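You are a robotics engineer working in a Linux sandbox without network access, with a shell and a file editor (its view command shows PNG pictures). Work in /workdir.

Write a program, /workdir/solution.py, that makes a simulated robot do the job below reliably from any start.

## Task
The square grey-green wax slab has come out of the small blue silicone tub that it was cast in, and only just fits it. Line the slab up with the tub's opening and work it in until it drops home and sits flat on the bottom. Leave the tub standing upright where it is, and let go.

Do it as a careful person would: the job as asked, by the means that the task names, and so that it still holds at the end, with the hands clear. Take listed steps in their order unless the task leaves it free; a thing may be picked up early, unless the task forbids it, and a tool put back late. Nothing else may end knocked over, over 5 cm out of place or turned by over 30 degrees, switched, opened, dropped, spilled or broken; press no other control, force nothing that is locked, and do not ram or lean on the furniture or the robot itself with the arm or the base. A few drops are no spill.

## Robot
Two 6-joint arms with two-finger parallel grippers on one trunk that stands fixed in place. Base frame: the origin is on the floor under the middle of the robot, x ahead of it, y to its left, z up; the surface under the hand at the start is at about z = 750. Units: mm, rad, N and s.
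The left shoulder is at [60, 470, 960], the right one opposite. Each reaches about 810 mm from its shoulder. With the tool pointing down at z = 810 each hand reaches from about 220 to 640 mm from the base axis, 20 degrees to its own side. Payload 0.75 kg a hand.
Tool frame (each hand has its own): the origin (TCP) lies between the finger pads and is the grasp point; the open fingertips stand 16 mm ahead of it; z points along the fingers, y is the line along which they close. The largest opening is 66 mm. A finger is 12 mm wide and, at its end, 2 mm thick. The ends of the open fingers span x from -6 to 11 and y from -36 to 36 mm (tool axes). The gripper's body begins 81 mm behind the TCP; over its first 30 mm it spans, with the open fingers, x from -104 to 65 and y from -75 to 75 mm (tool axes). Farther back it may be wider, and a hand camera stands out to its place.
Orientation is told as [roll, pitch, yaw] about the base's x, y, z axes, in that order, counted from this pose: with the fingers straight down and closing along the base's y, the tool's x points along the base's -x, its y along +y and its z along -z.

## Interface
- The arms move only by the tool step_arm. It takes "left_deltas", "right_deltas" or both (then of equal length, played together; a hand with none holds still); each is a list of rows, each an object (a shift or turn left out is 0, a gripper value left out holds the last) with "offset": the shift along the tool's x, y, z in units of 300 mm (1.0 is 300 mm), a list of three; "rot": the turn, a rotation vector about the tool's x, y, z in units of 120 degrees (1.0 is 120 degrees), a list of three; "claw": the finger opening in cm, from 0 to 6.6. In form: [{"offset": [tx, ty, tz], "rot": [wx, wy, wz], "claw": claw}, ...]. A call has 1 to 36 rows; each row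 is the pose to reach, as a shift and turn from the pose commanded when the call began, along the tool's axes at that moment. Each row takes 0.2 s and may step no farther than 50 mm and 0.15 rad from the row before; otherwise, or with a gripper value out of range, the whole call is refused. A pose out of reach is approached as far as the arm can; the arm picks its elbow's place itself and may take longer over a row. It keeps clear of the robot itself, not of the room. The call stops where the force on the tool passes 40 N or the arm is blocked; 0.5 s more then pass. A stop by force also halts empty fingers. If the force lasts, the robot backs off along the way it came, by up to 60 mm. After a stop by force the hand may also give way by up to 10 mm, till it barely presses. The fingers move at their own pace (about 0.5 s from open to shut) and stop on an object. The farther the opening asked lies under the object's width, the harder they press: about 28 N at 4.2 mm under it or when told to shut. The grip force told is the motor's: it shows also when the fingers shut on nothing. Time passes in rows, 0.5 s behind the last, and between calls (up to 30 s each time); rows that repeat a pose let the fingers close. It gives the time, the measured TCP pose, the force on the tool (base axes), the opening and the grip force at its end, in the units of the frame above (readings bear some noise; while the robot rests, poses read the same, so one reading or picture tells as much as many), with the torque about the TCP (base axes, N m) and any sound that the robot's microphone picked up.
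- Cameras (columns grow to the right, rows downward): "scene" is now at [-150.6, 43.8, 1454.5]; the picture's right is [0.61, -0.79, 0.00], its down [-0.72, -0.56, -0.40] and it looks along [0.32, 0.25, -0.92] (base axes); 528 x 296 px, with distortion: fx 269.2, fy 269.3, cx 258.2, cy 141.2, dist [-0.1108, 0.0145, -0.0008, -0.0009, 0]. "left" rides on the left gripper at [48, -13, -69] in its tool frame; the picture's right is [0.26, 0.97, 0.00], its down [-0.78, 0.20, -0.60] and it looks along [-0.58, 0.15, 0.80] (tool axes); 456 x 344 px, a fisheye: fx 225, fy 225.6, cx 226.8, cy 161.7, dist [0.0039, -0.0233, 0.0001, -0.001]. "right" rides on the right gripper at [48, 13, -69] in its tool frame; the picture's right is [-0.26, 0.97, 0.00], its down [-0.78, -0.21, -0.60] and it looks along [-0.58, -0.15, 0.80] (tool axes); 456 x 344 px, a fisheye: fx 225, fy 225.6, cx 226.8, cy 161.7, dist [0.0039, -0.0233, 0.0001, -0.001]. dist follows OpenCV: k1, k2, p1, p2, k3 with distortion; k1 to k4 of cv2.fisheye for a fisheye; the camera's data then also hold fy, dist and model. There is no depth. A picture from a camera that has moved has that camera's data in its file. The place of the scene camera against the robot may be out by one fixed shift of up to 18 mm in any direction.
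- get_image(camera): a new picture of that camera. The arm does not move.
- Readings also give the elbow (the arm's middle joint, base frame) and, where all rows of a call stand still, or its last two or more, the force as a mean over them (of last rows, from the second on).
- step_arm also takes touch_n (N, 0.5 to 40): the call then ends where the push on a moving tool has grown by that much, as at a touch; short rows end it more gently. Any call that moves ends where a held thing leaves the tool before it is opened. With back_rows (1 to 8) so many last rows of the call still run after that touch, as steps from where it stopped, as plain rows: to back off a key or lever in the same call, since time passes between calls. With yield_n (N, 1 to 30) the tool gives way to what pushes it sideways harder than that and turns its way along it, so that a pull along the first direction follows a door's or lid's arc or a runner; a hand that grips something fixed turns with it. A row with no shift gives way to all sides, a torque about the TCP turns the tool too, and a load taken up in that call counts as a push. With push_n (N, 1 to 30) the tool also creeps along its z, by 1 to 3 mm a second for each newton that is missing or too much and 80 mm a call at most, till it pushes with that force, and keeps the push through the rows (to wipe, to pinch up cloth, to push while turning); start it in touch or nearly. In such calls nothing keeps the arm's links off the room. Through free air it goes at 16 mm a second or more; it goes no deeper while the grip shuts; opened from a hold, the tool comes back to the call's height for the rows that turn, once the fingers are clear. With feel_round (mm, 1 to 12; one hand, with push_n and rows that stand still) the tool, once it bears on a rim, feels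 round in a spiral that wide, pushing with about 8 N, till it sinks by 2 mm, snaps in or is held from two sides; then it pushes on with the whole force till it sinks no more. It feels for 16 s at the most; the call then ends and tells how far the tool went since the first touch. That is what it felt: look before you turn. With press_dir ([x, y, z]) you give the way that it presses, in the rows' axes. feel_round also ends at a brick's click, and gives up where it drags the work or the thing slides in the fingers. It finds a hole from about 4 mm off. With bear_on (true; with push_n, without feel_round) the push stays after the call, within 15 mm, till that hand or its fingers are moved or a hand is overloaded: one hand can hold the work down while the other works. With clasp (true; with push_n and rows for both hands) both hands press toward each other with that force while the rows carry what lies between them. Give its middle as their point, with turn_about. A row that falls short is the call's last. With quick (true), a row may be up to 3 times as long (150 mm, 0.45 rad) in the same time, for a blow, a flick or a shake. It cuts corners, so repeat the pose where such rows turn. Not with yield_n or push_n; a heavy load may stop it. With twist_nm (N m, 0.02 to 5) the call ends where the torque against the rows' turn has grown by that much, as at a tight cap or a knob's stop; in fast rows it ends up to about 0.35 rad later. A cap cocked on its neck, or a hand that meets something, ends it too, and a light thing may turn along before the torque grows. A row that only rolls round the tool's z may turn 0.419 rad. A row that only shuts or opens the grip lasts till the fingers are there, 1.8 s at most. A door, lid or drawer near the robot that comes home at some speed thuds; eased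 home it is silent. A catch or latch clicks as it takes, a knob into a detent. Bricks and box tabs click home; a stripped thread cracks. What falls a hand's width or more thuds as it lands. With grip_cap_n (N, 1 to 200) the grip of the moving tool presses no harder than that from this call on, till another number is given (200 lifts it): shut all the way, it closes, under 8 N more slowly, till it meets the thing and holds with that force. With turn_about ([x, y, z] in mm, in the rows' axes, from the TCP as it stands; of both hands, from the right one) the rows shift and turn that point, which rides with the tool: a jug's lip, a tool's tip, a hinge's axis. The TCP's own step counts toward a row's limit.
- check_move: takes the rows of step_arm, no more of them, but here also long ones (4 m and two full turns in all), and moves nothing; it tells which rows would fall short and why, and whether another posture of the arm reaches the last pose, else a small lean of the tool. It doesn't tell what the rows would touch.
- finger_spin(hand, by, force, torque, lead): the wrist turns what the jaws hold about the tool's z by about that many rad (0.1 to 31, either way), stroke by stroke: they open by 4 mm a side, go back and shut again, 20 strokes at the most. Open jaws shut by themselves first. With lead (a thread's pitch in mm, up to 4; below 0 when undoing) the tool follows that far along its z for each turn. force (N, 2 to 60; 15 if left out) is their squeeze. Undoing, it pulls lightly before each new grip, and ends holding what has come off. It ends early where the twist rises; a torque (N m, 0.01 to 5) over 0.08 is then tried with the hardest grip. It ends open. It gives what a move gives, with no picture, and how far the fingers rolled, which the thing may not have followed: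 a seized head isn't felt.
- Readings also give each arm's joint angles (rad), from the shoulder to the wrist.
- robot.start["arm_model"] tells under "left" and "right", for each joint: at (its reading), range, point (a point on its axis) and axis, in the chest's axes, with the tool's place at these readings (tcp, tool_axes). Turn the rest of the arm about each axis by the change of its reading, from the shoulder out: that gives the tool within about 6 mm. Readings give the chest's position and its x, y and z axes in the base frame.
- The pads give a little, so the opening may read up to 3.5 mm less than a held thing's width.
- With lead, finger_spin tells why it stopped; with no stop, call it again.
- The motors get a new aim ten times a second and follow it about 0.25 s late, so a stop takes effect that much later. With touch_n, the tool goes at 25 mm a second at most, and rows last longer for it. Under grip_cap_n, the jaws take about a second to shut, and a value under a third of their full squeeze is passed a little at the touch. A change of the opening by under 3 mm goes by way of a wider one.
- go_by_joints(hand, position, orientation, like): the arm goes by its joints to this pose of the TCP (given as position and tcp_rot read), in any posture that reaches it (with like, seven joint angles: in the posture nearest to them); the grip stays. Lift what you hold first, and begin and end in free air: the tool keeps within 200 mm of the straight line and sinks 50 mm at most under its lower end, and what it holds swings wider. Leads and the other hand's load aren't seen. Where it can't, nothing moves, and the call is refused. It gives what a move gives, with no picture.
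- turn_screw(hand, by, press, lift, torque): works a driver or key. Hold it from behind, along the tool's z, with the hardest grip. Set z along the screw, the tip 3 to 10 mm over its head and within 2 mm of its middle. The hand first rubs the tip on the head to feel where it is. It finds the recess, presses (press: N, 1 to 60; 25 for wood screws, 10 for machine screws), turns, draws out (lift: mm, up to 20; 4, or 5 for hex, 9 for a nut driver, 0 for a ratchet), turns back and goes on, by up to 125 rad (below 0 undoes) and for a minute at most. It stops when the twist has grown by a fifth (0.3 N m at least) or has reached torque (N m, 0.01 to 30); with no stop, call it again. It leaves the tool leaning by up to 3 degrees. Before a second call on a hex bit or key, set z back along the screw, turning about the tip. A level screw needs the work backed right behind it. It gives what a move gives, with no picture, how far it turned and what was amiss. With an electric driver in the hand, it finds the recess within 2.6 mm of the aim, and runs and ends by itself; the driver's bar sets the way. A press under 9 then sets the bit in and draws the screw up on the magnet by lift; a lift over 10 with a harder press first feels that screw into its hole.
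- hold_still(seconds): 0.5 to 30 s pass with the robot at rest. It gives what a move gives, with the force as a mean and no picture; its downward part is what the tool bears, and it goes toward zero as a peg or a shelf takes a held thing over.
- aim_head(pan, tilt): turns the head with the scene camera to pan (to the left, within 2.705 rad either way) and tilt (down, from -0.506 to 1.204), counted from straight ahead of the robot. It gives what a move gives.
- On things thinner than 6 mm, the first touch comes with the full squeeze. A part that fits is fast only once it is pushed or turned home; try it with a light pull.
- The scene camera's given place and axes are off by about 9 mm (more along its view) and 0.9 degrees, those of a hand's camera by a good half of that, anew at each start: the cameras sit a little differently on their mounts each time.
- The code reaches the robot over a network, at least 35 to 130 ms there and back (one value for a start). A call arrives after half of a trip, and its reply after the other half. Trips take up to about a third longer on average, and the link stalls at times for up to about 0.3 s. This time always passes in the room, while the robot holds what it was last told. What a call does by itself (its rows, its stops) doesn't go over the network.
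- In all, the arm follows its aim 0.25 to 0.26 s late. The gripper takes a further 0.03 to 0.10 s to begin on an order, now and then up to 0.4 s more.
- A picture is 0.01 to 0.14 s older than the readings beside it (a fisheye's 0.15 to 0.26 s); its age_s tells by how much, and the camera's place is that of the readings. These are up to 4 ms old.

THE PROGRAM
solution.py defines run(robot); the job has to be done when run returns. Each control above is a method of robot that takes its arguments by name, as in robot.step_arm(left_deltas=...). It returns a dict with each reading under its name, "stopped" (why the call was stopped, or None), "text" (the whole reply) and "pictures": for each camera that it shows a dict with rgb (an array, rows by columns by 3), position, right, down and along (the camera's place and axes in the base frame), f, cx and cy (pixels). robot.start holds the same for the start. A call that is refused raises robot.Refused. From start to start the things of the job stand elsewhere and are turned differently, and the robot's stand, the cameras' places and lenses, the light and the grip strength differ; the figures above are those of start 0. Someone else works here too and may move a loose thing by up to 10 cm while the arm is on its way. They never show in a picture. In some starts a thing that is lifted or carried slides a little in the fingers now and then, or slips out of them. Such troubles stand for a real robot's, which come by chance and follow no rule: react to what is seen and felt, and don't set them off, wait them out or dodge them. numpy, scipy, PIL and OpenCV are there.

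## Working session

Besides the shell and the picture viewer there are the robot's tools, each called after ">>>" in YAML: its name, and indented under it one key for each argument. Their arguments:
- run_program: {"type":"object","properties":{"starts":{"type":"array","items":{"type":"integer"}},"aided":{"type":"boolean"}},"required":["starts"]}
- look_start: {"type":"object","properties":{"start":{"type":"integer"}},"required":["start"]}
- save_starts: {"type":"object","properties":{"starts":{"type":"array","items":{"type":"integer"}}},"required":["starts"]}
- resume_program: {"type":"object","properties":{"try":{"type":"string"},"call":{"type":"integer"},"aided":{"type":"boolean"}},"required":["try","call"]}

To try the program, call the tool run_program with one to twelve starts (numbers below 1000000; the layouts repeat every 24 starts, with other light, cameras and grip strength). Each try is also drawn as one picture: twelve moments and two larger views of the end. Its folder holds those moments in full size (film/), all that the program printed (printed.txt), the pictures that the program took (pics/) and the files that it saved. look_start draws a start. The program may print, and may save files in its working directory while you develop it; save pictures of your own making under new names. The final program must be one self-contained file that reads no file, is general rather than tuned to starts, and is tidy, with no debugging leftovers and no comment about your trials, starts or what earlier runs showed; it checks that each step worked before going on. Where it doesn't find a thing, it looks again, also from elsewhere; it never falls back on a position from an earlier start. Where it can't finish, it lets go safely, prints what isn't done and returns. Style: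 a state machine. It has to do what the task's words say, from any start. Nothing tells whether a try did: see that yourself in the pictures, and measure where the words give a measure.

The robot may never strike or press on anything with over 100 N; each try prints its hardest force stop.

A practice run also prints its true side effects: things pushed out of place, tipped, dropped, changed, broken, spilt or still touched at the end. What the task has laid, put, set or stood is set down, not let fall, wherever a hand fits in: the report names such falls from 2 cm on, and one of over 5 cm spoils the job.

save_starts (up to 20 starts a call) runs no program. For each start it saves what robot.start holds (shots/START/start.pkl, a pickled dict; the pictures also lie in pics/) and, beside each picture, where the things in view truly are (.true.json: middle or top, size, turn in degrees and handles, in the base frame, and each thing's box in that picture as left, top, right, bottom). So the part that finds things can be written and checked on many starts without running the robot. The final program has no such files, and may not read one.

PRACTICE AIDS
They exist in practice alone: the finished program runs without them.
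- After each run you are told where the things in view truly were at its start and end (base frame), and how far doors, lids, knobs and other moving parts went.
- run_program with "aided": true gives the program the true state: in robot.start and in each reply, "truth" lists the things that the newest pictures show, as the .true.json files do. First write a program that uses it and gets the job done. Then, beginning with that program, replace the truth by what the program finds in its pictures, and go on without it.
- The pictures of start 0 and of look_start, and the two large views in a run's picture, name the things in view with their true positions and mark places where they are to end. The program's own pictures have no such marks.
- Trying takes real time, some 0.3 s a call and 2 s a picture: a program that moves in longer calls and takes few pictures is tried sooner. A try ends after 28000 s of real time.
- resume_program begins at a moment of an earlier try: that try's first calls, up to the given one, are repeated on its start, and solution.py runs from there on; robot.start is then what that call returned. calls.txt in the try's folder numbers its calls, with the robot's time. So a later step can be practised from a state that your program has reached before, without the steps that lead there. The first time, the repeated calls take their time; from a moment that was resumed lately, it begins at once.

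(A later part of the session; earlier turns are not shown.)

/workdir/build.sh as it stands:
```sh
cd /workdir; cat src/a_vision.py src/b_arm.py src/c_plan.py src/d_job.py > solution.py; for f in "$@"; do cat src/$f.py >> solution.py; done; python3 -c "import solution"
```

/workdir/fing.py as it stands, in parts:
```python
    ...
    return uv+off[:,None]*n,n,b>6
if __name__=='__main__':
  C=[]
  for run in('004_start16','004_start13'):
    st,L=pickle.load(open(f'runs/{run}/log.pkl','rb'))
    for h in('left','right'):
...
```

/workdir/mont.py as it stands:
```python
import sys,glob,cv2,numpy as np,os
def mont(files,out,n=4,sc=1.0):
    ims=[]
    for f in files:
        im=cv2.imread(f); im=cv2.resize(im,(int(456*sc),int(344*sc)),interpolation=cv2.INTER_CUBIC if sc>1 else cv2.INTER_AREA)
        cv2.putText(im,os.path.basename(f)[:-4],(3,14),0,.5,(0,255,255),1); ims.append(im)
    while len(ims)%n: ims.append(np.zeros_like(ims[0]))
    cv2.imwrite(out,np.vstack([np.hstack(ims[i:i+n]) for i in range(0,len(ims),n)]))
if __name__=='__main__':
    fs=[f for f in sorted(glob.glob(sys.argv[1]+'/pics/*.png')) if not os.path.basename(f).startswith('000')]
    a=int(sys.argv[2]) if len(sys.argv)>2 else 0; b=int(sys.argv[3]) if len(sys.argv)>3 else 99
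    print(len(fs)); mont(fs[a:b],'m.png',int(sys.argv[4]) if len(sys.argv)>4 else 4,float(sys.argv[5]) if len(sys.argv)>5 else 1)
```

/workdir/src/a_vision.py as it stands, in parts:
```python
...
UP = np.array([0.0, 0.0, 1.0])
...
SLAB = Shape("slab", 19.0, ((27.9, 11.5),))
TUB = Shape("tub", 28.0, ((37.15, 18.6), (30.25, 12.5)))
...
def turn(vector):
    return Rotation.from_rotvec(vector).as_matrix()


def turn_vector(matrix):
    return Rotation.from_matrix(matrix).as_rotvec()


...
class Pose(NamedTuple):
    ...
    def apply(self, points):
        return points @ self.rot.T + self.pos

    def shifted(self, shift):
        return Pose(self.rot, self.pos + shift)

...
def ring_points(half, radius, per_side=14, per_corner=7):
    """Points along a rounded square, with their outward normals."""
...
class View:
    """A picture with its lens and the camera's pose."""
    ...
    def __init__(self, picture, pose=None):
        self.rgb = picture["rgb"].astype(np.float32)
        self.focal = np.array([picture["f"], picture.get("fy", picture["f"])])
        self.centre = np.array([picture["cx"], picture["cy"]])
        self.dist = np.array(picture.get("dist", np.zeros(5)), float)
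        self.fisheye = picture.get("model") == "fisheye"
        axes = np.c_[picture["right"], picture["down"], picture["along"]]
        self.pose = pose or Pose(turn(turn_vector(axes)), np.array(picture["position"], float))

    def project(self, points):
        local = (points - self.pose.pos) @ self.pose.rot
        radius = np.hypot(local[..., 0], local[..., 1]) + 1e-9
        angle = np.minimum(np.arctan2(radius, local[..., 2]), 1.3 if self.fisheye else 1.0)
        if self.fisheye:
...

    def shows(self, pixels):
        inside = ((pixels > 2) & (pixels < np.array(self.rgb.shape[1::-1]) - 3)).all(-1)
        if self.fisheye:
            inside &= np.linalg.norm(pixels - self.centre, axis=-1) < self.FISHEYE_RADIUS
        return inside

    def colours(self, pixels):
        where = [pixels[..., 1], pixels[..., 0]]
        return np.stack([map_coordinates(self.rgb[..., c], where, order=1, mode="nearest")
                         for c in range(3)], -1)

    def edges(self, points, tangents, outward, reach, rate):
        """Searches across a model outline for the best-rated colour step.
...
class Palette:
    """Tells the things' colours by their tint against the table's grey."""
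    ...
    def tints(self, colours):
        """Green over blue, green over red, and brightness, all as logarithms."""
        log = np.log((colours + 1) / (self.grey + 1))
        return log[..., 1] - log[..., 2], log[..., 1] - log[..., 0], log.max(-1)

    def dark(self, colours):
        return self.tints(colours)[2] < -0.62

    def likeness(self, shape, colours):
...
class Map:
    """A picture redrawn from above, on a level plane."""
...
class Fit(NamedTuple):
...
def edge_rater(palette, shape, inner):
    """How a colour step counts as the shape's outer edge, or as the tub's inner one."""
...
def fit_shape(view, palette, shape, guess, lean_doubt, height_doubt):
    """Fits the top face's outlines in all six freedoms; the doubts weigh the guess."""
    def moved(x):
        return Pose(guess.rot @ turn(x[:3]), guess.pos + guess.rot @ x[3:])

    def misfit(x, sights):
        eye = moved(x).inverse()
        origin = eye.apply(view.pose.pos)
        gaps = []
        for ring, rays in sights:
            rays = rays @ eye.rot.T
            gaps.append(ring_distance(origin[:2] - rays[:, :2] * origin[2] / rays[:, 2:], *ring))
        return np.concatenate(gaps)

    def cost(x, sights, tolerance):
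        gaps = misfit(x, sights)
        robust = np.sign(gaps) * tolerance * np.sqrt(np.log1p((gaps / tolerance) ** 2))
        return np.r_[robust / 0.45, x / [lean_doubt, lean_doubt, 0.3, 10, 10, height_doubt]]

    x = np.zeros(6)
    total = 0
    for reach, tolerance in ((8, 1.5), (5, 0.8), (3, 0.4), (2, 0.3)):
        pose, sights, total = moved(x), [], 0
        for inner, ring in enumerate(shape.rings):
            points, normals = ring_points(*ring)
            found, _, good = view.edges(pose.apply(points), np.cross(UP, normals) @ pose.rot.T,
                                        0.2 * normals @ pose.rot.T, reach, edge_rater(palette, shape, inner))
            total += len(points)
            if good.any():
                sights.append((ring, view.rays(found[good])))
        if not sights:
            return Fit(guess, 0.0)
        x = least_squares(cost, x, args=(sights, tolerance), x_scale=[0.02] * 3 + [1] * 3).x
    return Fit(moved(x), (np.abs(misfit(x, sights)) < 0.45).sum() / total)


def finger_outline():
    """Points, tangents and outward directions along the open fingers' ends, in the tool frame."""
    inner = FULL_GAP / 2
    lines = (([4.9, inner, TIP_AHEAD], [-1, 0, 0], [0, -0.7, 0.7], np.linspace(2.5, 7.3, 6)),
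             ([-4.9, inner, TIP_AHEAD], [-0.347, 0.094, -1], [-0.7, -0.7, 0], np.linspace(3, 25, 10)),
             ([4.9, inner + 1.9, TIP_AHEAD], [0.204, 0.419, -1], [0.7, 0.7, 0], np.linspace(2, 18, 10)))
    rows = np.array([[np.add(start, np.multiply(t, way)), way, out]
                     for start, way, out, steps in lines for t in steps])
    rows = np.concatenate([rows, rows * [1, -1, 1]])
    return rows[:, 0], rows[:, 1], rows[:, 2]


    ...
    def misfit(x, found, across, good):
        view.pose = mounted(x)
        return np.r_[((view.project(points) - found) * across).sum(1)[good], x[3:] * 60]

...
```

```bash
cd /workdir && head -90 runs/006_start15/printed.txt | cut -c1-220; python3 mont.py runs/006_start15 1 13 4 1
```

```text
== survey
    #2 pic scene slab [364.0, 174.0, 759.0] y-171.0 t0  tub [358.0, 55.0, 764.0] y3.0 t0
== plan
== find_slab left pitch8 relay=False
    #3 t6.8 move right [ 300. -338.  950.] err [0.  0.3 5.5] [ 1.2 -0.9  0.3] F[10.6, 7.6, 2.2] gap66.4
    #4 t10.6 move left [331. 169. 894.] err [ 1.7  2.7 -0.8] [ 0.5 -0.5 -0.1] F[-7.2, 10.6, 0.9] gap65.7
    #5 pic left slab [364.0, 174.0, 759.0] y-171.0 t0  tub [358.0, 55.0, 764.0] y3.0 t0
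      fit slab share 1.00 [373.4 175.8 767.6] yaw4.4 lean2.4
== take left pitch8 relay=False
    #6 t13.7 move left [359. 171. 837.] err [ 2.6  1.8 -0.5] [ 0.5 -0.2 -0. ] F[-9.9, 9.6, 2.4] gap65.7
    #7 pic left slab [364.0, 174.0, 759.0] y-171.0 t0  tub [358.0, 55.0, 764.0] y3.0 t0
      fit slab share 1.00 [368.9 173.7 767.9] yaw4.4 lean0.6
take: 65 mm short, 3.6 mm off, -2.1 mm high, turned 0.0
    #8 t16.1 move left [365. 174. 798.] err [1.1 1.2 0.3] [ 0.2 -0.3  0.1] F[1.4, -4.1, 5.1] gap65.7
    #9 pic left slab [364.0, 174.0, 759.0] y-171.0 t0  tub [358.0, 55.0, 764.0] y3.0 t0
      fit slab share 1.00 [368.8 173.6 768.7] yaw4.0 lean0.1
take: 24 mm short, 2.6 mm off, -0.3 mm high, turned 0.4
    #10 t17.9 move left [364. 173. 799.] err [1.5 0.8 0.7] [ 0.1 -0.2  0.2] F[7.7, -7.5, -7.2] gap65.7
    #11 pic left slab [364.0, 174.0, 759.0] y-171.0 t0  tub [358.0, 55.0, 764.0] y3.0 t0
      fit slab share 1.00 [369.1 174.  768.6] yaw4.1 lean0.0
take: 24 mm short, 1.4 mm off, 0.8 mm high, turned 0.1
    #12 t19.9 move left [368. 174. 775.] err [0.1 1.9 1. ] [ 0.2 -0.   0. ] F[-9.1, 8.0, 4.7] gap65.7
    #13 pic left slab [364.0, 174.0, 759.0] y-171.0 t0  tub [358.0, 55.0, 764.0] y3.0 t0
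      fit slab share 0.92 [368.8 173.4 769.3] yaw3.8 lean0.2
take: 0 mm short, 2.4 mm off, 0.3 mm high, turned 0.3
== lift left pitch8 relay=False held [-0.2 -2.3 -6.8] yaw-0.3 lean8.2
    #15 t24.0 move left [369. 175. 820.] err [1.1 1.2 1.3] [ 0.4 -0.1  0.1] F[-0.6, 1.6, -9.5] gap53.5
    #16 pic left slab [365.0, 176.0, 804.0] y-171.0 t0  tub [358.0, 55.0, 764.0] y3.0 t0
      fit slab share 0.87 [370.3 176.  814.1] yaw3.7 lean0.6
== find_tub left pitch8 relay=False held [-0.6  0.2 -6.7] yaw-0.4 lean9.2
    #17 t28.3 move left [281.  54. 819.] err [ 1.3  3.3 -4.6] [ 0.9 -0.3  0.2] F[-5.7, 15.7, 2.0] gap53.5
    #18 pic left slab [277.0, 58.0, 797.0] y-175.0 t1  tub [358.0, 55.0, 764.0] y3.0 t0
      fit slab share 0.77 [283.   57.6 807.3] yaw0.4 lean1.2
      fit tub share 0.48 [359.5  48.1 779.3] yaw-4.0 lean4.6
== insert left pitch8 relay=False held [-0.5  0.2 -6.8] yaw-0.2 lean8.9
    #19 t32.3 move left [356.  49. 814.] err [-0.7 -0.5 -1.9] [ 0.2 -0.  -0. ] F[-9.3, 14.4, 1.2] gap53.5
    #20 pic left slab [352.0, 49.0, 794.0] y-179.0 t5  tub [358.0, 55.0, 764.0] y3.0 t0
      fit slab share 0.81 [355.9  48.5 805.2] yaw-4.1 lean0.3
      fit tub share 0.07 [357.2  52.1 770. ] yaw-7.3 lean0.2
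      fit tub share 0.11 [351.2  53.7 773.7] yaw-41.4 lean5.9
    #21 t34.2 move left [355.  48. 812.] err [ 0.4 -0.3  0.2] [-0.1 -0.1 -0. ] F[-8.3, 13.1, 1.4] gap53.5
== find_tub left pitch8 relay=False held [-0.5  0.1 -6.9] yaw-0.4 lean8.7
    #22 t37.2 move left [276.  54. 814.] err [ 1.6  1.4 -3.1] [ 0.3 -0.2  0. ] F[7.3, -16.7, -5.4] gap53.5
    #23 pic left slab [274.0, 57.0, 793.0] y-179.0 t5  tub [358.0, 55.0, 764.0] y3.0 t0
      fit slab share 0.76 [278.4  56.  804.3] yaw-4.2 lean0.2
      fit tub share 0.53 [356.8  47.  773.6] yaw-2.8 lean1.6
== insert left pitch8 relay=False held [-0.5  0.1 -6.8] yaw-0.6 lean9.0
    #24 t41.3 move left [357.  46. 816.] err [-0.3  2.2 -1.1] [ 0.2 -0.1 -0.3] F[-9.2, 16.4, 0.1] gap53.5
    #25 pic left slab [353.0, 49.0, 798.0] y-178.0 t3  tub [358.0, 55.0, 764.0] y3.0 t0
      fit slab share 0.77 [357.3  48.7 808.5] yaw-2.9 lean0.5
      fit tub share 0.10 [357.2  48.5 775.7] yaw-2.3 lean0.0
      fit tub share 0.13 [351.5  56.  771.6] yaw43.0 lean9.0
    #26 t43.3 move left [357.  48. 815.] err [ 0.3 -0.3  0.2] [-0.1  0.  -0. ] F[-7.7, 12.9, 1.7] gap53.5
== find_tub left pitch8 relay=False held [-0.6  0.2 -6.8] yaw-0.4 lean8.8
    #27 t46.3 move left [277.  50. 816.] err [ 0.6  0.6 -1.3] [ 0.3 -0.1  0.2] F[7.2, -16.3, -5.5] gap53.5
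    #28 pic left slab [274.0, 52.0, 798.0] y-178.0 t3  tub [358.0, 55.0, 764.0] y3.0 t0
      fit slab share 0.74 [278.4  50.9 808.4] yaw-2.9 lean0.4
      fit tub share 0.55 [359.   47.  775.6] yaw-2.4 lean0.7
== insert left pitch8 relay=False held [-0.6  0.1 -6.7] yaw-0.6 lean9.2
    #29 t50.4 move left [359.  47. 817.] err [ 1.   0.2 -0.5] [ 0.2 -0.6 -0.3] F[-10.9, 15.2, 0.6] gap53.5
    #30 pic left slab [356.0, 48.0, 799.0] y-178.0 t3  tub [358.0, 55.0, 764.0] y3.0 t0
      fit slab share 0.79 [360.5  47.3 809.9] yaw-2.6 lean0.9
      fit tub share 0.15 [362.4  48.4 779.4] yaw-1.8 lean0.1
      fit tub share 0.12 [350.6  56.4 778.4] yaw11.1 lean0.5
    #31 t52.5 move left [360.  47. 817.] err [ 0.4 -0.2  0.1] [0.  0.  0.1] F[-8.7, 13.1, 1.6] gap53.5
== find_tub left pitch8 relay=False held [-0.6  0.2 -6.8] yaw-0.5 lean8.9
    #32 t55.5 move left [279.  50. 817.] err [ 0.3  1.3 -0.9] [ 0.3 -0.2  0. ] F[7.5, -16.8, -6.1] gap53.5
    #33 pic left slab [275.0, 52.0, 799.0] y-177.0 t3  tub [358.0, 55.0, 764.0] y3.0 t0
      fit slab share 0.75 [279.9  51.6 809.6] yaw-2.5 lean0.2
      fit tub share 0.57 [358.   47.4 776.5] yaw-2.7 lean1.4
== insert left pitch8 relay=False held [-0.6  0.1 -6.8] yaw-0.6 lean9.1
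    #34 t59.5 move left [357.  47. 815.] err [-0.9  1.9 -1.2] [0.2 0.2 0.4] F[-9.2, 13.5, 2.9] gap53.5
    #35 pic left slab [352.0, 50.0, 797.0] y-177.0 t4  tub [358.0, 55.0, 764.0] y3.0 t0
      fit slab share 0.82 [356.1  49.5 807.4] yaw-2.3 lean0.2
      fit tub share 0.05 [357.5  46.1 775.2] yaw-11.3 lean0.0
      fit tub share 0.11 [350.8  54.2 783.9] yaw40.0 lean1.9
    #36 t61.5 move left [356.  49. 814.] err [ 0.4 -0.4  0.2] [-0.  -0.1  0. ] F[-8.1, 10.9, 1.8] gap53.5
== find_tub left pitch8 relay=False held [-0.6  0.2 -6.8] yaw-0.5 lean8.8
    #37 t64.5 move left [277.  51. 815.] err [0.  1.4 0.2] [ 0.1 -0.  -0.1] F[6.8, -13.3, -5.0] gap53.5
    #38 pic left slab [272.0, 54.0, 798.0] y-178.0 t4  tub [358.0, 55.0, 764.0] y3.0 t0
      fit slab share 0.74 [277.2  52.6 808.9] yaw-2.9 lean0.3
      fit tub share 0.57 [357.3  47.2 774.6] yaw-2.7 lean0.3
== insert left pitch8 relay=False held [-0.6  0.1 -6.7] yaw-0.7 lean9.1
    #39 t68.5 move left [357.  47. 816.] err [ 0.7  0.6 -0.7] [ 0.1  0.  -0.2] F[-9.0, 16.0, 0.7] gap53.5
    #40 pic left slab [354.0, 49.0, 797.0] y-178.0 t4  tub [358.0, 55.0, 764.0] y3.0 t0
      fit slab share 0.77 [358.2  47.8 808.1] yaw-2.7 lean0.3
      fit tub share 0.10 [357.6  49.4 775.3] yaw-2.7 lean0.0
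      fit tub share 0.12 [352.2  57.1 766.6] yaw-46.2 lean6.3
    #41 t70.5 move left [358.  48. 815.] err [0.7 0.1 0.1] [-0.1 -0.1 -0. ] F[-8.1, 10.5, 2.1] gap53.5
== find_tub left pitch8 relay=False held [-0.6  0.1 -6.8] yaw-0.5 lean8.8
82
```

View /workdir/m.png

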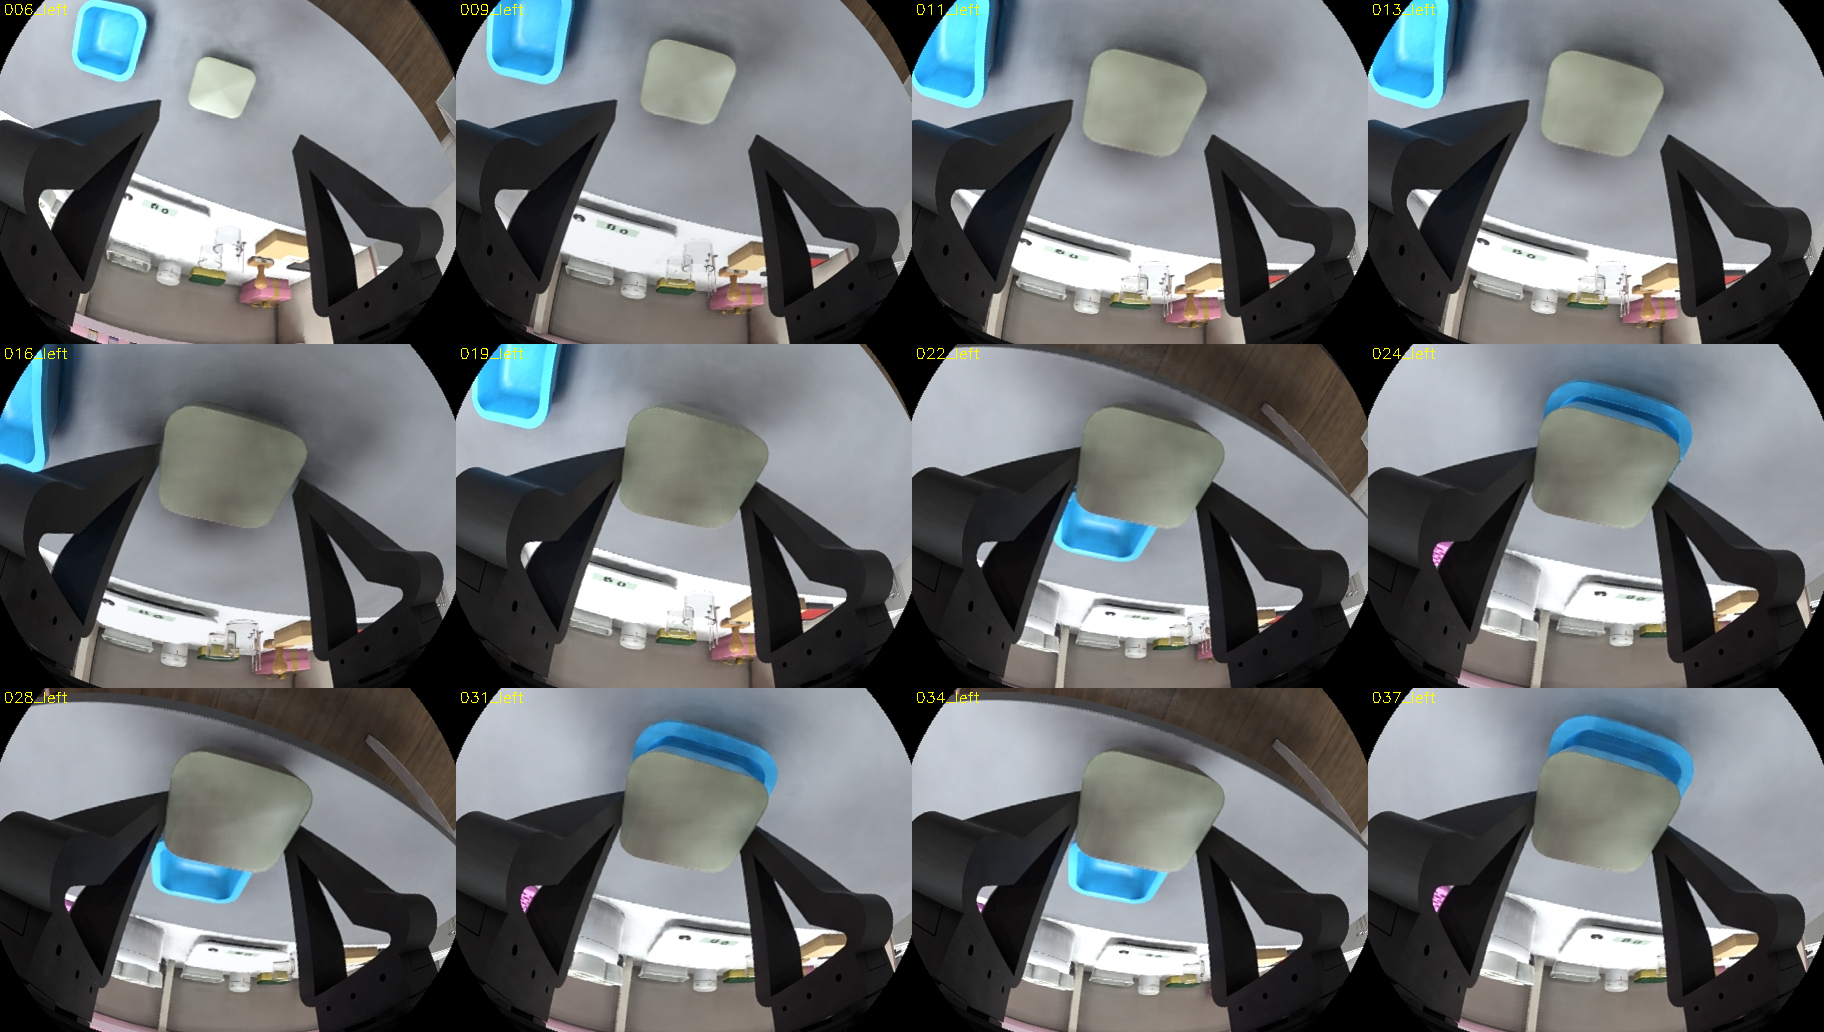

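```bash
cd /workdir && cat > ov.py <<'EOF'
import sys,pickle,cv2,numpy as np
exec(open('src/a_vision.py').read())
np.set_printoptions(suppress=True,linewidth=200,precision=2)
def load(run):
    L=pickle.load(open(run+'/log.pkl','rb'))
    pics={e[1]:e for e in L if e[0]=='pic'}
    fits=[e for e in L if e[0]=='fit']
    return pics,fits
def draw(view,items,crop=(110,0,370,220),sc=4):
    im=cv2.resize(view.rgb.astype(np.uint8)[...,::-1],None,fx=sc,fy=sc,interpolation=cv2.INTER_CUBIC)
    for px,col,r in items:
        for p in px: cv2.circle(im,(int((p[0]+.5)*sc*16),int((p[1]+.5)*sc*16)),int(r*16),col,-1,cv2.LINE_AA,4)
    x0,y0,x1,y1=crop
    return im[y0*sc:y1*sc,x0*sc:x1*sc].copy()
def outline(view,shape,pose):
    return np.concatenate([view.project(pose.apply(ring_points(*r,30,15)[0])) for r in shape.rings])
if __name__=='__main__':
    pics,fits=load(sys.argv[1]); ims=[]
    for n in map(int,sys.argv[2:]):
        items=[]
        seen=set()
        for f in fits:
            if f[1]!=n or f[2] in seen: continue
            seen.add(f[2])
            view=View(pics[n][3],Pose(*f[3])); shape=SLAB if f[2]=='slab' else TUB
            pal=Palette(np.zeros((1,3))); pal.grey=f[9]
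            pose=Pose(*f[7])
            items.append((outline(view,shape,Pose(*f[4])),(255,255,255),.8))
            items.append((outline(view,shape,pose),(0,255,255),1))
            for inner,ring in enumerate(shape.rings):
                pts,nr=ring_points(*ring)
                found,_,good=view.edges(pose.apply(pts),np.cross(UP,nr)@pose.rot.T,.2*nr@pose.rot.T,5,edge_rater(pal,shape,inner))
                items.append((found[good],(0,0,255),2))
            print(n,f[2],f[8],pal.grey)
        im=draw(view,items,sc=3); cv2.putText(im,str(n),(5,20),0,.7,(0,255,255),2); ims.append(im)
    while len(ims)%2: ims.append(0*ims[0])
    cv2.imwrite('m.png',np.vstack([np.hstack(ims[i:i+2]) for i in range(0,len(ims),2)]))
EOF
python3 ov.py runs/006_start15 18 20 28 30
python3 - <<'EOF'
import cv2,numpy as np
im=cv2.imread('/workdir/runs/006_start15/pics/037_left.png')[...,::-1]
print(im[26:62:2,250])
EOF
```

```text
18 slab 0.7738095238095238 [166.75 171.94 179.33]
18 tub 0.48214285714285715 [168.61 173.72 181.41]
20 slab 0.8095238095238095 [162.41 167.46 173.97]
20 tub 0.07142857142857142 [162.81 168.08 175.24]
28 slab 0.7380952380952381 [172.54 176.84 183.36]
28 tub 0.5535714285714286 [175.7  181.44 189.37]
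30 slab 0.7857142857142857 [164.23 169.2  175.93]
30 tub 0.15476190476190477 [165.22 170.62 178.  ]
[[ 81  96 108]
 [ 76  89 101]
 [ 71  85  97]
 [ 66  95 116]
 [ 58 121 163]
 [ 53 141 198]
 [ 47 138 197]
 [ 42 131 187]
 [ 39 125 179]
 [ 33 111 162]
 [ 27 101 148]
 [ 27  99 152]
 [ 18  87 142]
 [ 19  81 134]
 [ 23  83 132]
 [ 22  81 128]
 [ 30  89 141]
 [ 24  82 133]]
```

View /workdir/m.png

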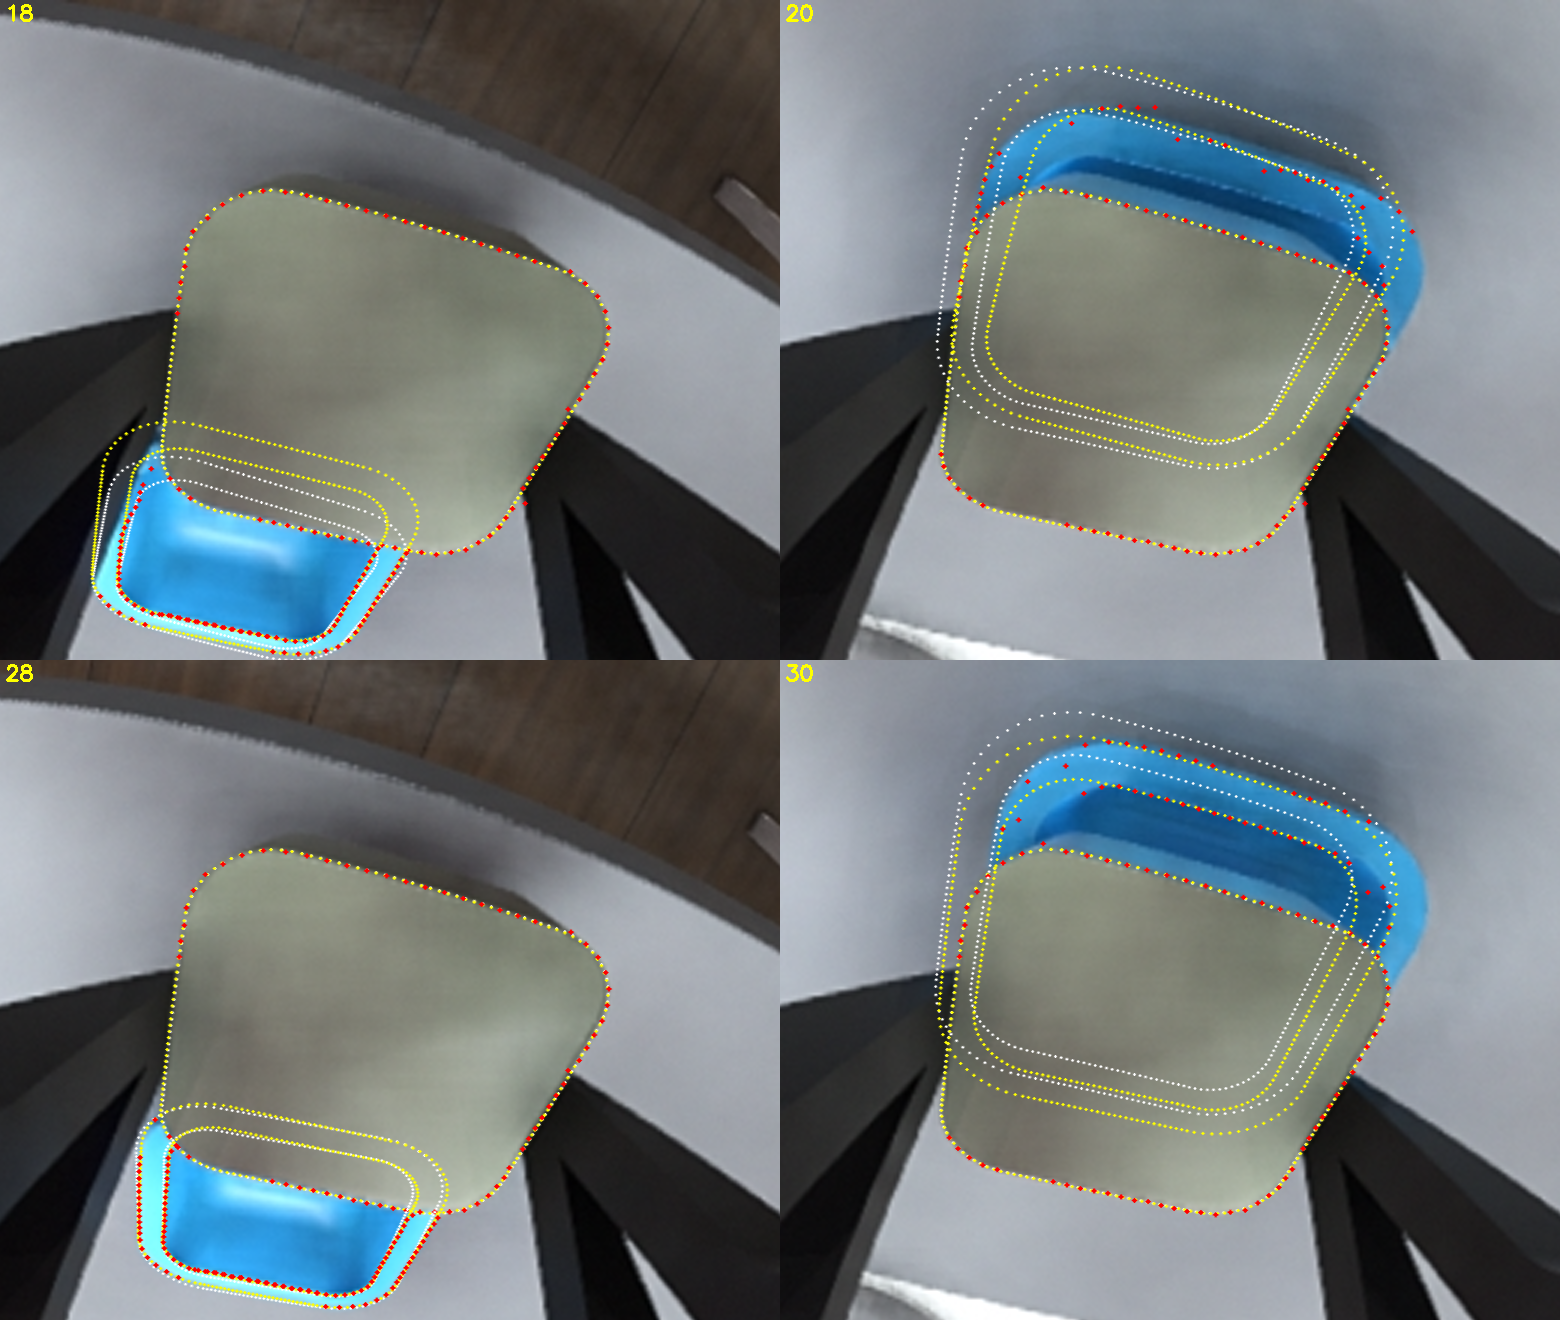

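```bash
cd /workdir && cat t_vis.py | head -40; cat > col.py <<'EOF'
import pickle,json,glob,numpy as np
exec(open('src/a_vision.py').read())
np.set_printoptions(suppress=True,linewidth=200,precision=2)
rows=[]
for s in range(24):
    st=pickle.load(open(f'shots/{s}/start.pkl','rb'))
    for cam,p in st['pictures'].items():
        f=glob.glob(f'shots/{s}/pics/*{cam}.true.json')
        T=json.load(open(f[0])); T=T['things'] if isinstance(T,dict) else T
        for t in T:
            if t['name']=='blue silicone tub':
                b=[v for k,v in t.items() if 'box' in k][0]
                im=p['rgb'][int(b[1]):int(b[3]),int(b[0]):int(b[2])].astype(float)
                if im.size<300: continue
                pal=Palette(p['rgb'].reshape(-1,3).astype(float))
                ob,orr,l=pal.tints(im); d=orr-ob
                m=(d>.12)&(l>-.62)
                if m.sum()<50: continue
                sat=im[...,2]>240
                q=lambda a: np.percentile(a,[10,25,50]) if len(a)>20 else None
                print(s,cam,pal.grey,'sat',(m&sat).sum(),q(d[m&sat]),'unsat',(m&~sat).sum(),q(d[m&~sat]))
EOF
python3 col.py
```

```text
import pickle,json,sys,time
exec(open('src/a_vision.py').read())
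np.set_printoptions(linewidth=200,suppress=True,precision=1)
DOWN=np.diag([-1.,1,-1])
for s in range(24):
    d=pickle.load(open(f'shots/{s}/start.pkl','rb')); T={}
    for c in d['pictures']:
        for t in json.load(open(f'shots/{s}/pics/000_{c}.true.json'))['things']: T.setdefault(t['name'],t)
    o=[]
    for sh,n in((SLAB,'grey-green wax slab'),(TUB,'blue silicone tub')):
        v=View(d['pictures']['scene']); t0=time.time(); m=Map(v,np.array([400,0,750+sh.height]),400); sc,p,k=m.match(sh); dt=time.time()-t0
        m.shown&=np.linalg.norm(m.points-p.pos,axis=-1)>50; sc2,p2,_=m.match(sh)
        o.append(f"{sh.name} {sc:.2f} k{k} {(p.pos-T[n]['centre'])[:2]} yaw{np.degrees(wrap_quarter(p.yaw-np.radians(T[n]['yaw']))):.0f} | 2nd {sc2:.2f} {p2.pos[:2]}")
    for h in('left','right'):
        tool=Pose(Rotation.from_euler('xyz',d[h+'_tcp_rot']).as_matrix()@DOWN,np.array(d[h+'_position'])); st=tool.inverse()@View(d['pictures'][h]).pose
        mt=find_mount(d['pictures'][h],st); o.append(str(None if mt is None else mt.pos-st.pos))
    print(s,*o,'mould',T.get('seven-cup succulent mould',{}).get('centre',[0])[0],round(dt,2))
0 scene [136. 141. 145.] sat 144 [0.65 0.74 0.89] unsat 501 [0.27 0.56 1.08]
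0 right [158. 157. 163.] sat 1699 [0.5  0.64 0.79] unsat 2008 [0.37 0.67 1.39]
1 scene [153. 147. 142.] sat 24 [0.49 0.61 0.65] unsat 447 [0.26 0.46 0.74]
1 right [187. 180. 176.] sat 2265 [0.2  0.3  0.52] unsat 595 [0.13 0.16 0.32]
1 left [207. 198. 192.] sat 1755 [0.41 0.5  0.74] unsat 430 [0.14 0.18 0.26]
2 scene [171. 151. 143.] sat 295 [0.57 0.71 0.88] unsat 379 [0.13 0.17 0.39]
2 right [223. 213. 211.] sat 2680 [0.15 0.25 0.52] unsat 193 [0.13 0.14 0.21]
3 scene [144. 145. 150.] sat 108 [0.59 0.66 0.74] unsat 570 [0.36 0.61 1.08]
4 scene [133. 133. 144.] sat 314 [0.41 0.5  0.64] unsat 498 [0.23 0.4  1.23]
5 scene [154. 140. 137.] sat 248 [0.56 0.68 0.79] unsat 438 [0.13 0.23 0.55]
6 scene [143. 140. 135.] sat 132 [0.64 0.78 0.9 ] unsat 428 [0.26 0.48 0.9 ]
6 left [172. 173. 176.] sat 878 [0.47 0.56 0.75] unsat 855 [0.19 0.32 0.96]
7 scene [148. 141. 145.] sat 86 [0.63 0.7  0.8 ] unsat 526 [0.22 0.54 1.  ]
8 scene [156. 148. 149.] sat 7 None unsat 582 [0.34 0.63 0.92]
8 right [217. 207. 211.] sat 1495 [0.18 0.28 0.53] unsat 390 [0.13 0.17 0.27]
9 scene [145. 143. 147.] sat 237 [0.49 0.59 0.79] unsat 308 [0.22 0.39 1.12]
10 scene [154. 142. 140.] sat 70 [0.33 0.58 0.8 ] unsat 397 [0.33 0.69 1.17]
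10 right [153. 149. 155.] sat 827 [0.63 0.7  0.78] unsat 1697 [0.17 0.37 1.04]
10 left [146. 142. 140.] sat 0 None unsat 1349 [0.36 0.79 1.06]
11 scene [142. 130. 131.] sat 140 [0.56 0.64 0.74] unsat 456 [0.22 0.45 1.08]
11 right [172. 165. 164.] sat 786 [0.39 0.47 0.55] unsat 1291 [0.23 0.39 1.18]
11 left [178. 176. 177.] sat 249 [0.52 0.56 0.61] unsat 1260 [0.26 0.54 0.96]
12 scene [148. 127. 133.] sat 290 [0.61 0.73 0.89] unsat 434 [0.16 0.24 0.62]
13 scene [160. 135. 130.] sat 62 [0.68 0.75 0.83] unsat 356 [0.44 0.73 1.11]
13 right [195. 175. 165.] sat 977 [0.41 0.48 0.57] unsat 1797 [0.17 0.37 1.01]
13 left [201. 191. 185.] sat 336 [0.4  0.44 0.49] unsat 1885 [0.2  0.38 0.7 ]
14 scene [154. 145. 145.] sat 173 [0.56 0.69 0.86] unsat 300 [0.22 0.42 1.09]
15 scene [136. 139. 145.] sat 244 [0.51 0.61 0.76] unsat 430 [0.26 0.45 1.2 ]
15 right [148. 145. 148.] sat 0 None unsat 2940 [0.27 0.43 0.69]
16 scene [165. 143. 139.] sat 115 [0.72 0.8  0.89] unsat 637 [0.14 0.25 0.86]
16 right [165. 161. 162.] sat 1280 [0.45 0.53 0.64] unsat 1396 [0.2  0.34 1.35]
17 scene [135. 140. 151.] sat 31 [0.55 0.58 0.74] unsat 517 [0.41 0.69 1.08]
17 right [136. 149. 166.] sat 904 [0.64 0.76 0.94] unsat 671 [0.43 0.75 1.5 ]
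18 scene [144. 143. 142.] sat 310 [0.46 0.59 0.81] unsat 144 [0.28 0.44 0.63]
18 right [164. 161. 168.] sat 2061 [0.3  0.39 0.55] unsat 1390 [0.15 0.25 1.36]
18 left [179. 169. 165.] sat 920 [0.71 0.78 0.95] unsat 1029 [0.25 0.51 1.26]
19 scene [166. 151. 139.] sat 28 [0.71 0.72 0.81] unsat 637 [0.41 0.74 1.01]
19 right [167. 162. 159.] sat 596 [0.62 0.67 0.75] unsat 2120 [0.33 0.63 1.05]
19 left [158. 148. 142.] sat 5 None unsat 1504 [0.49 0.85 1.07]
20 scene [151. 143. 139.] sat 23 [0.62 0.7  0.76] unsat 520 [0.29 0.54 0.98]
20 right [207. 207. 203.] sat 2494 [0.38 0.5  0.79] unsat 503 [0.15 0.2  0.28]
21 scene [141. 143. 143.] sat 94 [0.54 0.6  0.68] unsat 477 [0.31 0.66 1.06]
21 right [145. 141. 144.] sat 0 None unsat 2835 [0.28 0.48 0.76]
22 scene [143. 141. 141.] sat 146 [0.6  0.66 0.81] unsat 357 [0.31 0.56 1.2 ]
22 right [188. 187. 188.] sat 2493 [0.23 0.32 0.53] unsat 767 [0.14 0.18 0.39]
22 left [196. 197. 198.] sat 663 [0.38 0.49 0.77] unsat 286 [0.16 0.25 0.49]
23 scene [148. 130. 131.] sat 0 None unsat 484 [0.19 0.58 1.04]
23 right [158. 157. 165.] sat 1773 [0.44 0.56 0.65] unsat 2329 [0.27 0.84 1.38]
23 left [170. 164. 172.] sat 581 [0.67 0.73 0.91] unsat 870 [0.24 0.53 1.25]
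```

```bash
cd /workdir && python3 - <<'EOF'
import re
p='src/a_vision.py'; s=open(p).read()
s=s.replace('''        self.pose = pose or Pose(turn(turn_vector(axes)), np.array(picture["position"], float))
''','''        self.pose = pose or Pose(turn(turn_vector(axes)), np.array(picture["position"], float))
        self.open = np.zeros(self.rgb.shape[:2], np.uint8)
        self.open[3:-3, 3:-3] = 1
        if self.fisheye:
            self.open &= cv2.circle(0 * self.open, self.centre.astype(int), self.FISHEYE_RADIUS, 1, -1)
''')
s=s.replace('''    def shows(self, pixels):
        inside = ((pixels > 2) & (pixels < np.array(self.rgb.shape[1::-1]) - 3)).all(-1)
        if self.fisheye:
            inside &= np.linalg.norm(pixels - self.centre, axis=-1) < self.FISHEYE_RADIUS
        return inside
''','''    def cover(self, points):
        """Leaves out what lies behind the body that these points span."""
        cv2.fillConvexPoly(self.open, cv2.convexHull(self.project(points).round().astype(np.int32)), 0)

    def shows(self, pixels):
        return map_coordinates(self.open, [pixels[..., 1], pixels[..., 0]], order=0) > 0
''')
s=s.replace('''        return self.tints(colours)[2] < -0.62
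''','''        return self.tints(colours)[2] < -0.8
''')
s=s.replace('''            return np.clip((over_red - over_blue - 0.12) / 0.1, 0, 1) * (over_red > 0.08) \\
                * (over_blue < 0.1) * (light > -0.62)
''','''            least = np.interp(colours[..., 2], [225, 248], [0.42, 0.12])
            return np.clip((over_red - over_blue - least) / 0.1, 0, 1) * (over_red > 0.08) \\
                * (over_blue < 0.1) * (light > -0.62)
''')
s=s.replace('''    x = np.zeros(6)
    total = 0
    for reach, tolerance in ((8, 1.5), (5, 0.8), (3, 0.4), (2, 0.3)):
        pose, sights, total = moved(x), [], 0
''','''    x = np.zeros(6)
    for reach, tolerance in ((8, 1.5), (5, 0.8), (3, 0.4), (2, 0.3)):
        pose, sights, in_sight = moved(x), [], []
''')
s=s.replace('''            total += len(points)
            if good.any():''','''            within = view.project(pose.apply(points - normals))
            in_sight.extend(good | view.shows(within) & ~palette.dark(view.colours(within)))
            if good.any():''')
s=s.replace('''    return Fit(moved(x), (np.abs(misfit(x, sights)) < 0.45).sum() / total)
''','''    matched = (np.abs(misfit(x, sights)) < 0.45).sum()
    return Fit(moved(x), matched / max(sum(in_sight), 0.28 * len(in_sight)))
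''')
s=s.replace('''    """Fits the top face's outlines in all six freedoms; the doubts weigh the guess."""
''','''    """Fits the top face's outlines in all six freedoms; the doubts weigh the guess.

    The share tells how much of the outline that is in sight has been matched.
    """
''')
s=s.replace('''def finger_outline():''','''def slab_body():
    """Points round the slab's top and bottom."""
    top = ring_points(*SLAB.rings[0], 2, 5)[0]
    return np.r_[1.02 * top, 0.95 * top - SLAB.height * UP]


def finger_outline():''')
open(p,'w').write(s)
EOF
echo "    print(s,*o)" >/dev/null; python3 t_vis.py | cut -c1-200 &
cat > t_above.py <<'EOF'
from ov import *
import time
pics,fits=load('runs/006_start15'); ims=[]
for n in (20,25,30,35,40):
    fs=[f for f in fits if f[1]==n]
    view=View(pics[n][3],Pose(*fs[0][3])); slab=Pose(*fs[0][7]); view.cover(slab.apply(slab_body()))
    g=Pose(*fs[1][4]); pal=Map(view,g.pos,150).palette
    t0=time.time()
    R=[fit_shape(view,pal,TUB,g.shifted([dx,dy,0]),0.03,3) for dx in(-7,0,7) for dy in(-7,0,7)]
    b=max(R,key=lambda f:f.share)
    T={t['name'][-3:]:np.array(t['centre']) for t in pics[n][4] if t['name'] in('grey-green wax slab','blue silicone tub')}
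    print(n,np.array([r.share for r in R]),'rel',slab.pos-b.pose.pos,'true',T['lab']-T['tub']+[0,0,-4.5],'yaw',np.degrees(slab.yaw-b.pose.yaw),np.degrees(b.pose.lean),time.time()-t0)
    items=[(outline(view,TUB,b.pose),(0,255,255),1),(view.project(slab.apply(slab_body())),(255,0,255),2)]
    for inner,ring in enumerate(TUB.rings):
        pts,nr=ring_points(*ring); pose=b.pose
        found,_,good=view.edges(pose.apply(pts),np.cross(UP,nr)@pose.rot.T,.2*nr@pose.rot.T,3,edge_rater(pal,TUB,inner))
        items.append((found[good],(0,0,255),2))
    ims.append(draw(view,items,sc=3))
cv2.imwrite('m.png',np.vstack([np.hstack(ims[i:i+2]) for i in (0,2)]))
EOF
python3 t_above.py; wait
```

```text
20 [0.02 0.25 0.07 0.23 0.22 0.38 0.42 0.74 0.71] rel [-4.86 -5.64 24.74] true [-6.  -6.  25.5] yaw 0.09148395663875575 0.9915868582043965 0.8533580303192139
25 [0.21 0.24 0.35 0.15 0.2  0.4  0.96 0.4  0.96] rel [-4.36 -5.42 28.22] true [-5.  -6.  29.5] yaw -0.1455609042863533 0.5387412253524624 0.585585355758667
30 [0.1  0.26 0.47 0.43 0.42 1.   0.36 0.9  1.  ] rel [-1.7  -6.96 29.51] true [-2.  -7.  30.5] yaw 0.03570403121845185 0.8168438240473492 0.6104543209075928
35 [0.11 0.04 0.8  0.31 0.48 0.46 0.75 0.81 0.8 ] rel [-5.41 -4.46 27.06] true [-6.  -5.  28.5] yaw 0.1577650833255129 0.5841842734393881 0.6316027641296387
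40 [0.24 0.18 0.95 0.14 0.22 0.36 0.45 0.95 0.95] rel [-3.34 -6.15 27.43] true [-4.  -6.  28.5] yaw -0.13050931458225667 0.8591135388184086 0.652055025100708
0 slab 0.89 k1.08 [4. 1.] yaw5 | 2nd 0.39 [478. 178.] tub 0.85 k1.08 [3. 6.] yaw2 | 2nd 0.34 [364.  24.] [-5.8  0.2 -2.2] [-3.8  6.7  5.6] mould 511.0 0.59
1 slab 0.84 k1.08 [12. -3.] yaw2 | 2nd 0.50 [560. 378.] tub 0.80 k1.0 [11. -4.] yaw-2 | 2nd 0.34 [ 378. -136.] [-4.8  2.5  3.7] [-1.2  1.1  6.1] mould 561.0 0.55
2 slab 0.85 k1.16 [-2.  9.] yaw-1 | 2nd 0.38 [556. 376.] tub 0.86 k1.08 [-3.  4.] yaw3 | 2nd 0.34 [290.  58.] [-0.4  4.5 -2.3] [-2.5 -2.   1.7] mould 511.0 0.63
3 slab 0.86 k1.08 [24.  4.] yaw-1 | 2nd 0.37 [514.  76.] tub 0.88 k1.08 [14. -4.] yaw-3 | 2nd 0.34 [ 322. -108.] [-2.7 -2.3  3.8] [-4.2  4.7 -3.5] mould 511.0 0.59
4 slab 0.88 k1.08 [-7.  4.] yaw-2 | 2nd 0.44 [476. 138.] tub 0.77 k1.0 [-7.  4.] yaw4 | 2nd 0.34 [228.  14.] [-4.1 -1.5 -0.7] [ 1.4  0.6 -1.3] mould 511.0 0.8
5 slab 0.85 k1.16 [23. 18.] yaw-0 | 2nd 0.28 [500. 190.] tub 0.84 k1.0 [20. 11.] yaw-3 | 2nd 0.34 [258.  50.] [ 1.   4.2 -9.3] [ 1.6  0.6 -7.7] mould 511.0 0.64
6 slab 0.87 k1.16 [28.  4.] yaw-2 | 2nd 0.35 [694. 338.] tub 0.88 k1.08 [22. -2.] yaw1 | 2nd 0.34 [370. -70.] [ 1.5  0.3 -7.2] [-6.7  2.2  2.7] mould 511.0 0.62
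7 slab 0.88 k1.08 [46.  1.] yaw-2 | 2nd 0.42 [644.  78.] tub 0.89 k1.08 [42. -6.] yaw-1 | 2nd 0.34 [ 380. -166.] [-5.7  4.9  0.8] [-1.6 -0.9  3.6] mould 611.0 0.58
8 slab 0.87 k1.08 [ 0. -1.] yaw0 | 2nd 0.36 [524. 172.] tub 0.86 k1.08 [-5. -3.] yaw0 | 2nd 0.34 [364. -90.] [-10.8   0.3  -5.1] [-2.6  3.5 -4.1] mould 561.0 0.56
9 slab 0.87 k1.08 [ 4. -6.] yaw2 | 2nd 0.39 [534. 126.] tub 0.84 k1.0 [ 5. -5.] yaw1 | 2nd 0.34 [314. -68.] [-1.6  2.  -8.1] [-1.7 -0.7 -2.7] mould 561.0 0.56
10 slab 0.87 k1.08 [ 22. -10.] yaw3 | 2nd 0.38 [572. 118.] tub 0.85 k1.08 [ 26. -14.] yaw1 | 2nd 0.34 [ 470. -206.] [ 0.3 -0.7 -0.2] [-5.5 -3.4  6.4] mould 561.0 0.56
11 slab 0.86 k1.08 [13.  2.] yaw1 | 2nd 0.36 [590.  82.] tub 0.83 k1.08 [15.  0.] yaw3 | 2nd 0.34 [ 442. -118.] [ 3.6 -7.2 -5.8] [-3.1 -6.   4.7] mould 611.0 0.58
12 slab 0.89 k1.08 [9. 7.] yaw-0 | 2nd 0.35 [776.  56.] tub 0.84 k1.08 [5. 6.] yaw-6 | 2nd 0.34 [260. -76.] [-5.1  3.4 -2.8] [-6.4  1.5  6.1] mould 511.0 0.56
13 slab 0.86 k1.08 [19. -2.] yaw2 | 2nd 0.36 [550. 176.] tub 0.88 k1.08 [17. -5.] yaw-1 | 2nd 0.34 [444. -54.] [-6.7 -1.2 -8.8] [-8.8  5.5  4. ] mould 561.0 0.81
14 slab 0.87 k1.08 [9. 0.] yaw0 | 2nd 0.43 [ 750. -386.] tub 0.86 k1.0 [6. 3.] yaw-3 | 2nd 0.34 [ 342. -124.] [-4.4  4.8 -1.6] [-6.1  2.6  7.5] mould 561.0 0.83
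15 slab 0.85 k1.08 [18. 14.] yaw-2 | 2nd 0.38 [610. 188.] tub 0.84 k1.0 [16. 13.] yaw-3 | 2nd 0.34 [374.  68.] [-2.  -2.3 -5.7] [-5.6 -2.   1.5] mould 611.0 0.84
16 slab 0.87 k1.08 [  4. -10.] yaw2 | 2nd 0.53 [ 568. -346.] tub 0.90 k1.08 [  1. -10.] yaw2 | 2nd 0.34 [286.  12.] [ 1.5 -2.7 -3.2] [-11.6   8.8   4.3] mould 561.0 0.81
17 slab 0.79 k1.08 [8. 8.] yaw6 | 2nd 0.32 [686. -74.] tub 0.85 k1.08 [3. 6.] yaw3 | 2nd 0.32 [ 492. -160.] [ 0.7 -3.2  2.8] [-7.8  1.1 10.7] mould 611.0 0.83
18 slab 0.88 k1.16 [ 26. -12.] yaw-1 | 2nd 0.38 [ 772. -354.] tub 0.82 k1.08 [ 29. -17.] yaw2 | 2nd 0.34 [444. -92.] [-5.7  2.8  7.5] [ 0.3 -3.  -2.5] mould 611.0 0.81
19 slab 0.85 k1.08 [-4. -3.] yaw1 | 2nd 0.59 [594. 370.] tub 0.86 k1.08 [-3. -1.] yaw0 | 2nd 0.34 [414. -82.] [-1.8 -4.7  2.7] [-7.7  3.2  1.2] mould 611.0 0.64
20 slab 0.86 k1.16 [29. -5.] yaw4 | 2nd 0.38 [670. 374.] tub 0.86 k1.08 [ 20. -14.] yaw-1 | 2nd 0.34 [ 408. -172.] [-4.5 -0.1 -4.4] [-6.2 -0.7  1.1] mould 611.0 0.58
21 slab 0.84 k1.08 [ 6. -2.] yaw0 | 2nd 0.43 [ 728. -356.] tub 0.89 k1.08 [ 0. -3.] yaw-2 | 2nd 0.34 [414.  30.] [-4.1  1.1 -6.8] [-5.5 -0.6  6.4] mould 561.0 0.59
22 slab 0.83 k1.16 [21. 11.] yaw-2 | 2nd 0.33 [568.  84.] tub 0.85 k1.08 [17.  4.] yaw1 | 2nd 0.34 [ 436. -132.] [-3.8  1.6  0.1] [ 2.9 -1.8 -4.5] mould 561.0 0.59
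23 slab 0.85 k1.16 [34. 11.] yaw-2 | 2nd 0.34 [614. 132.] tub 0.85 k1.08 [22. -3.] yaw-2 | 2nd 0.34 [ 436. -142.] [-5.9 -8.1  0.1] [-8.1 -3.7 -3.3] mould 611.0 0.64
```

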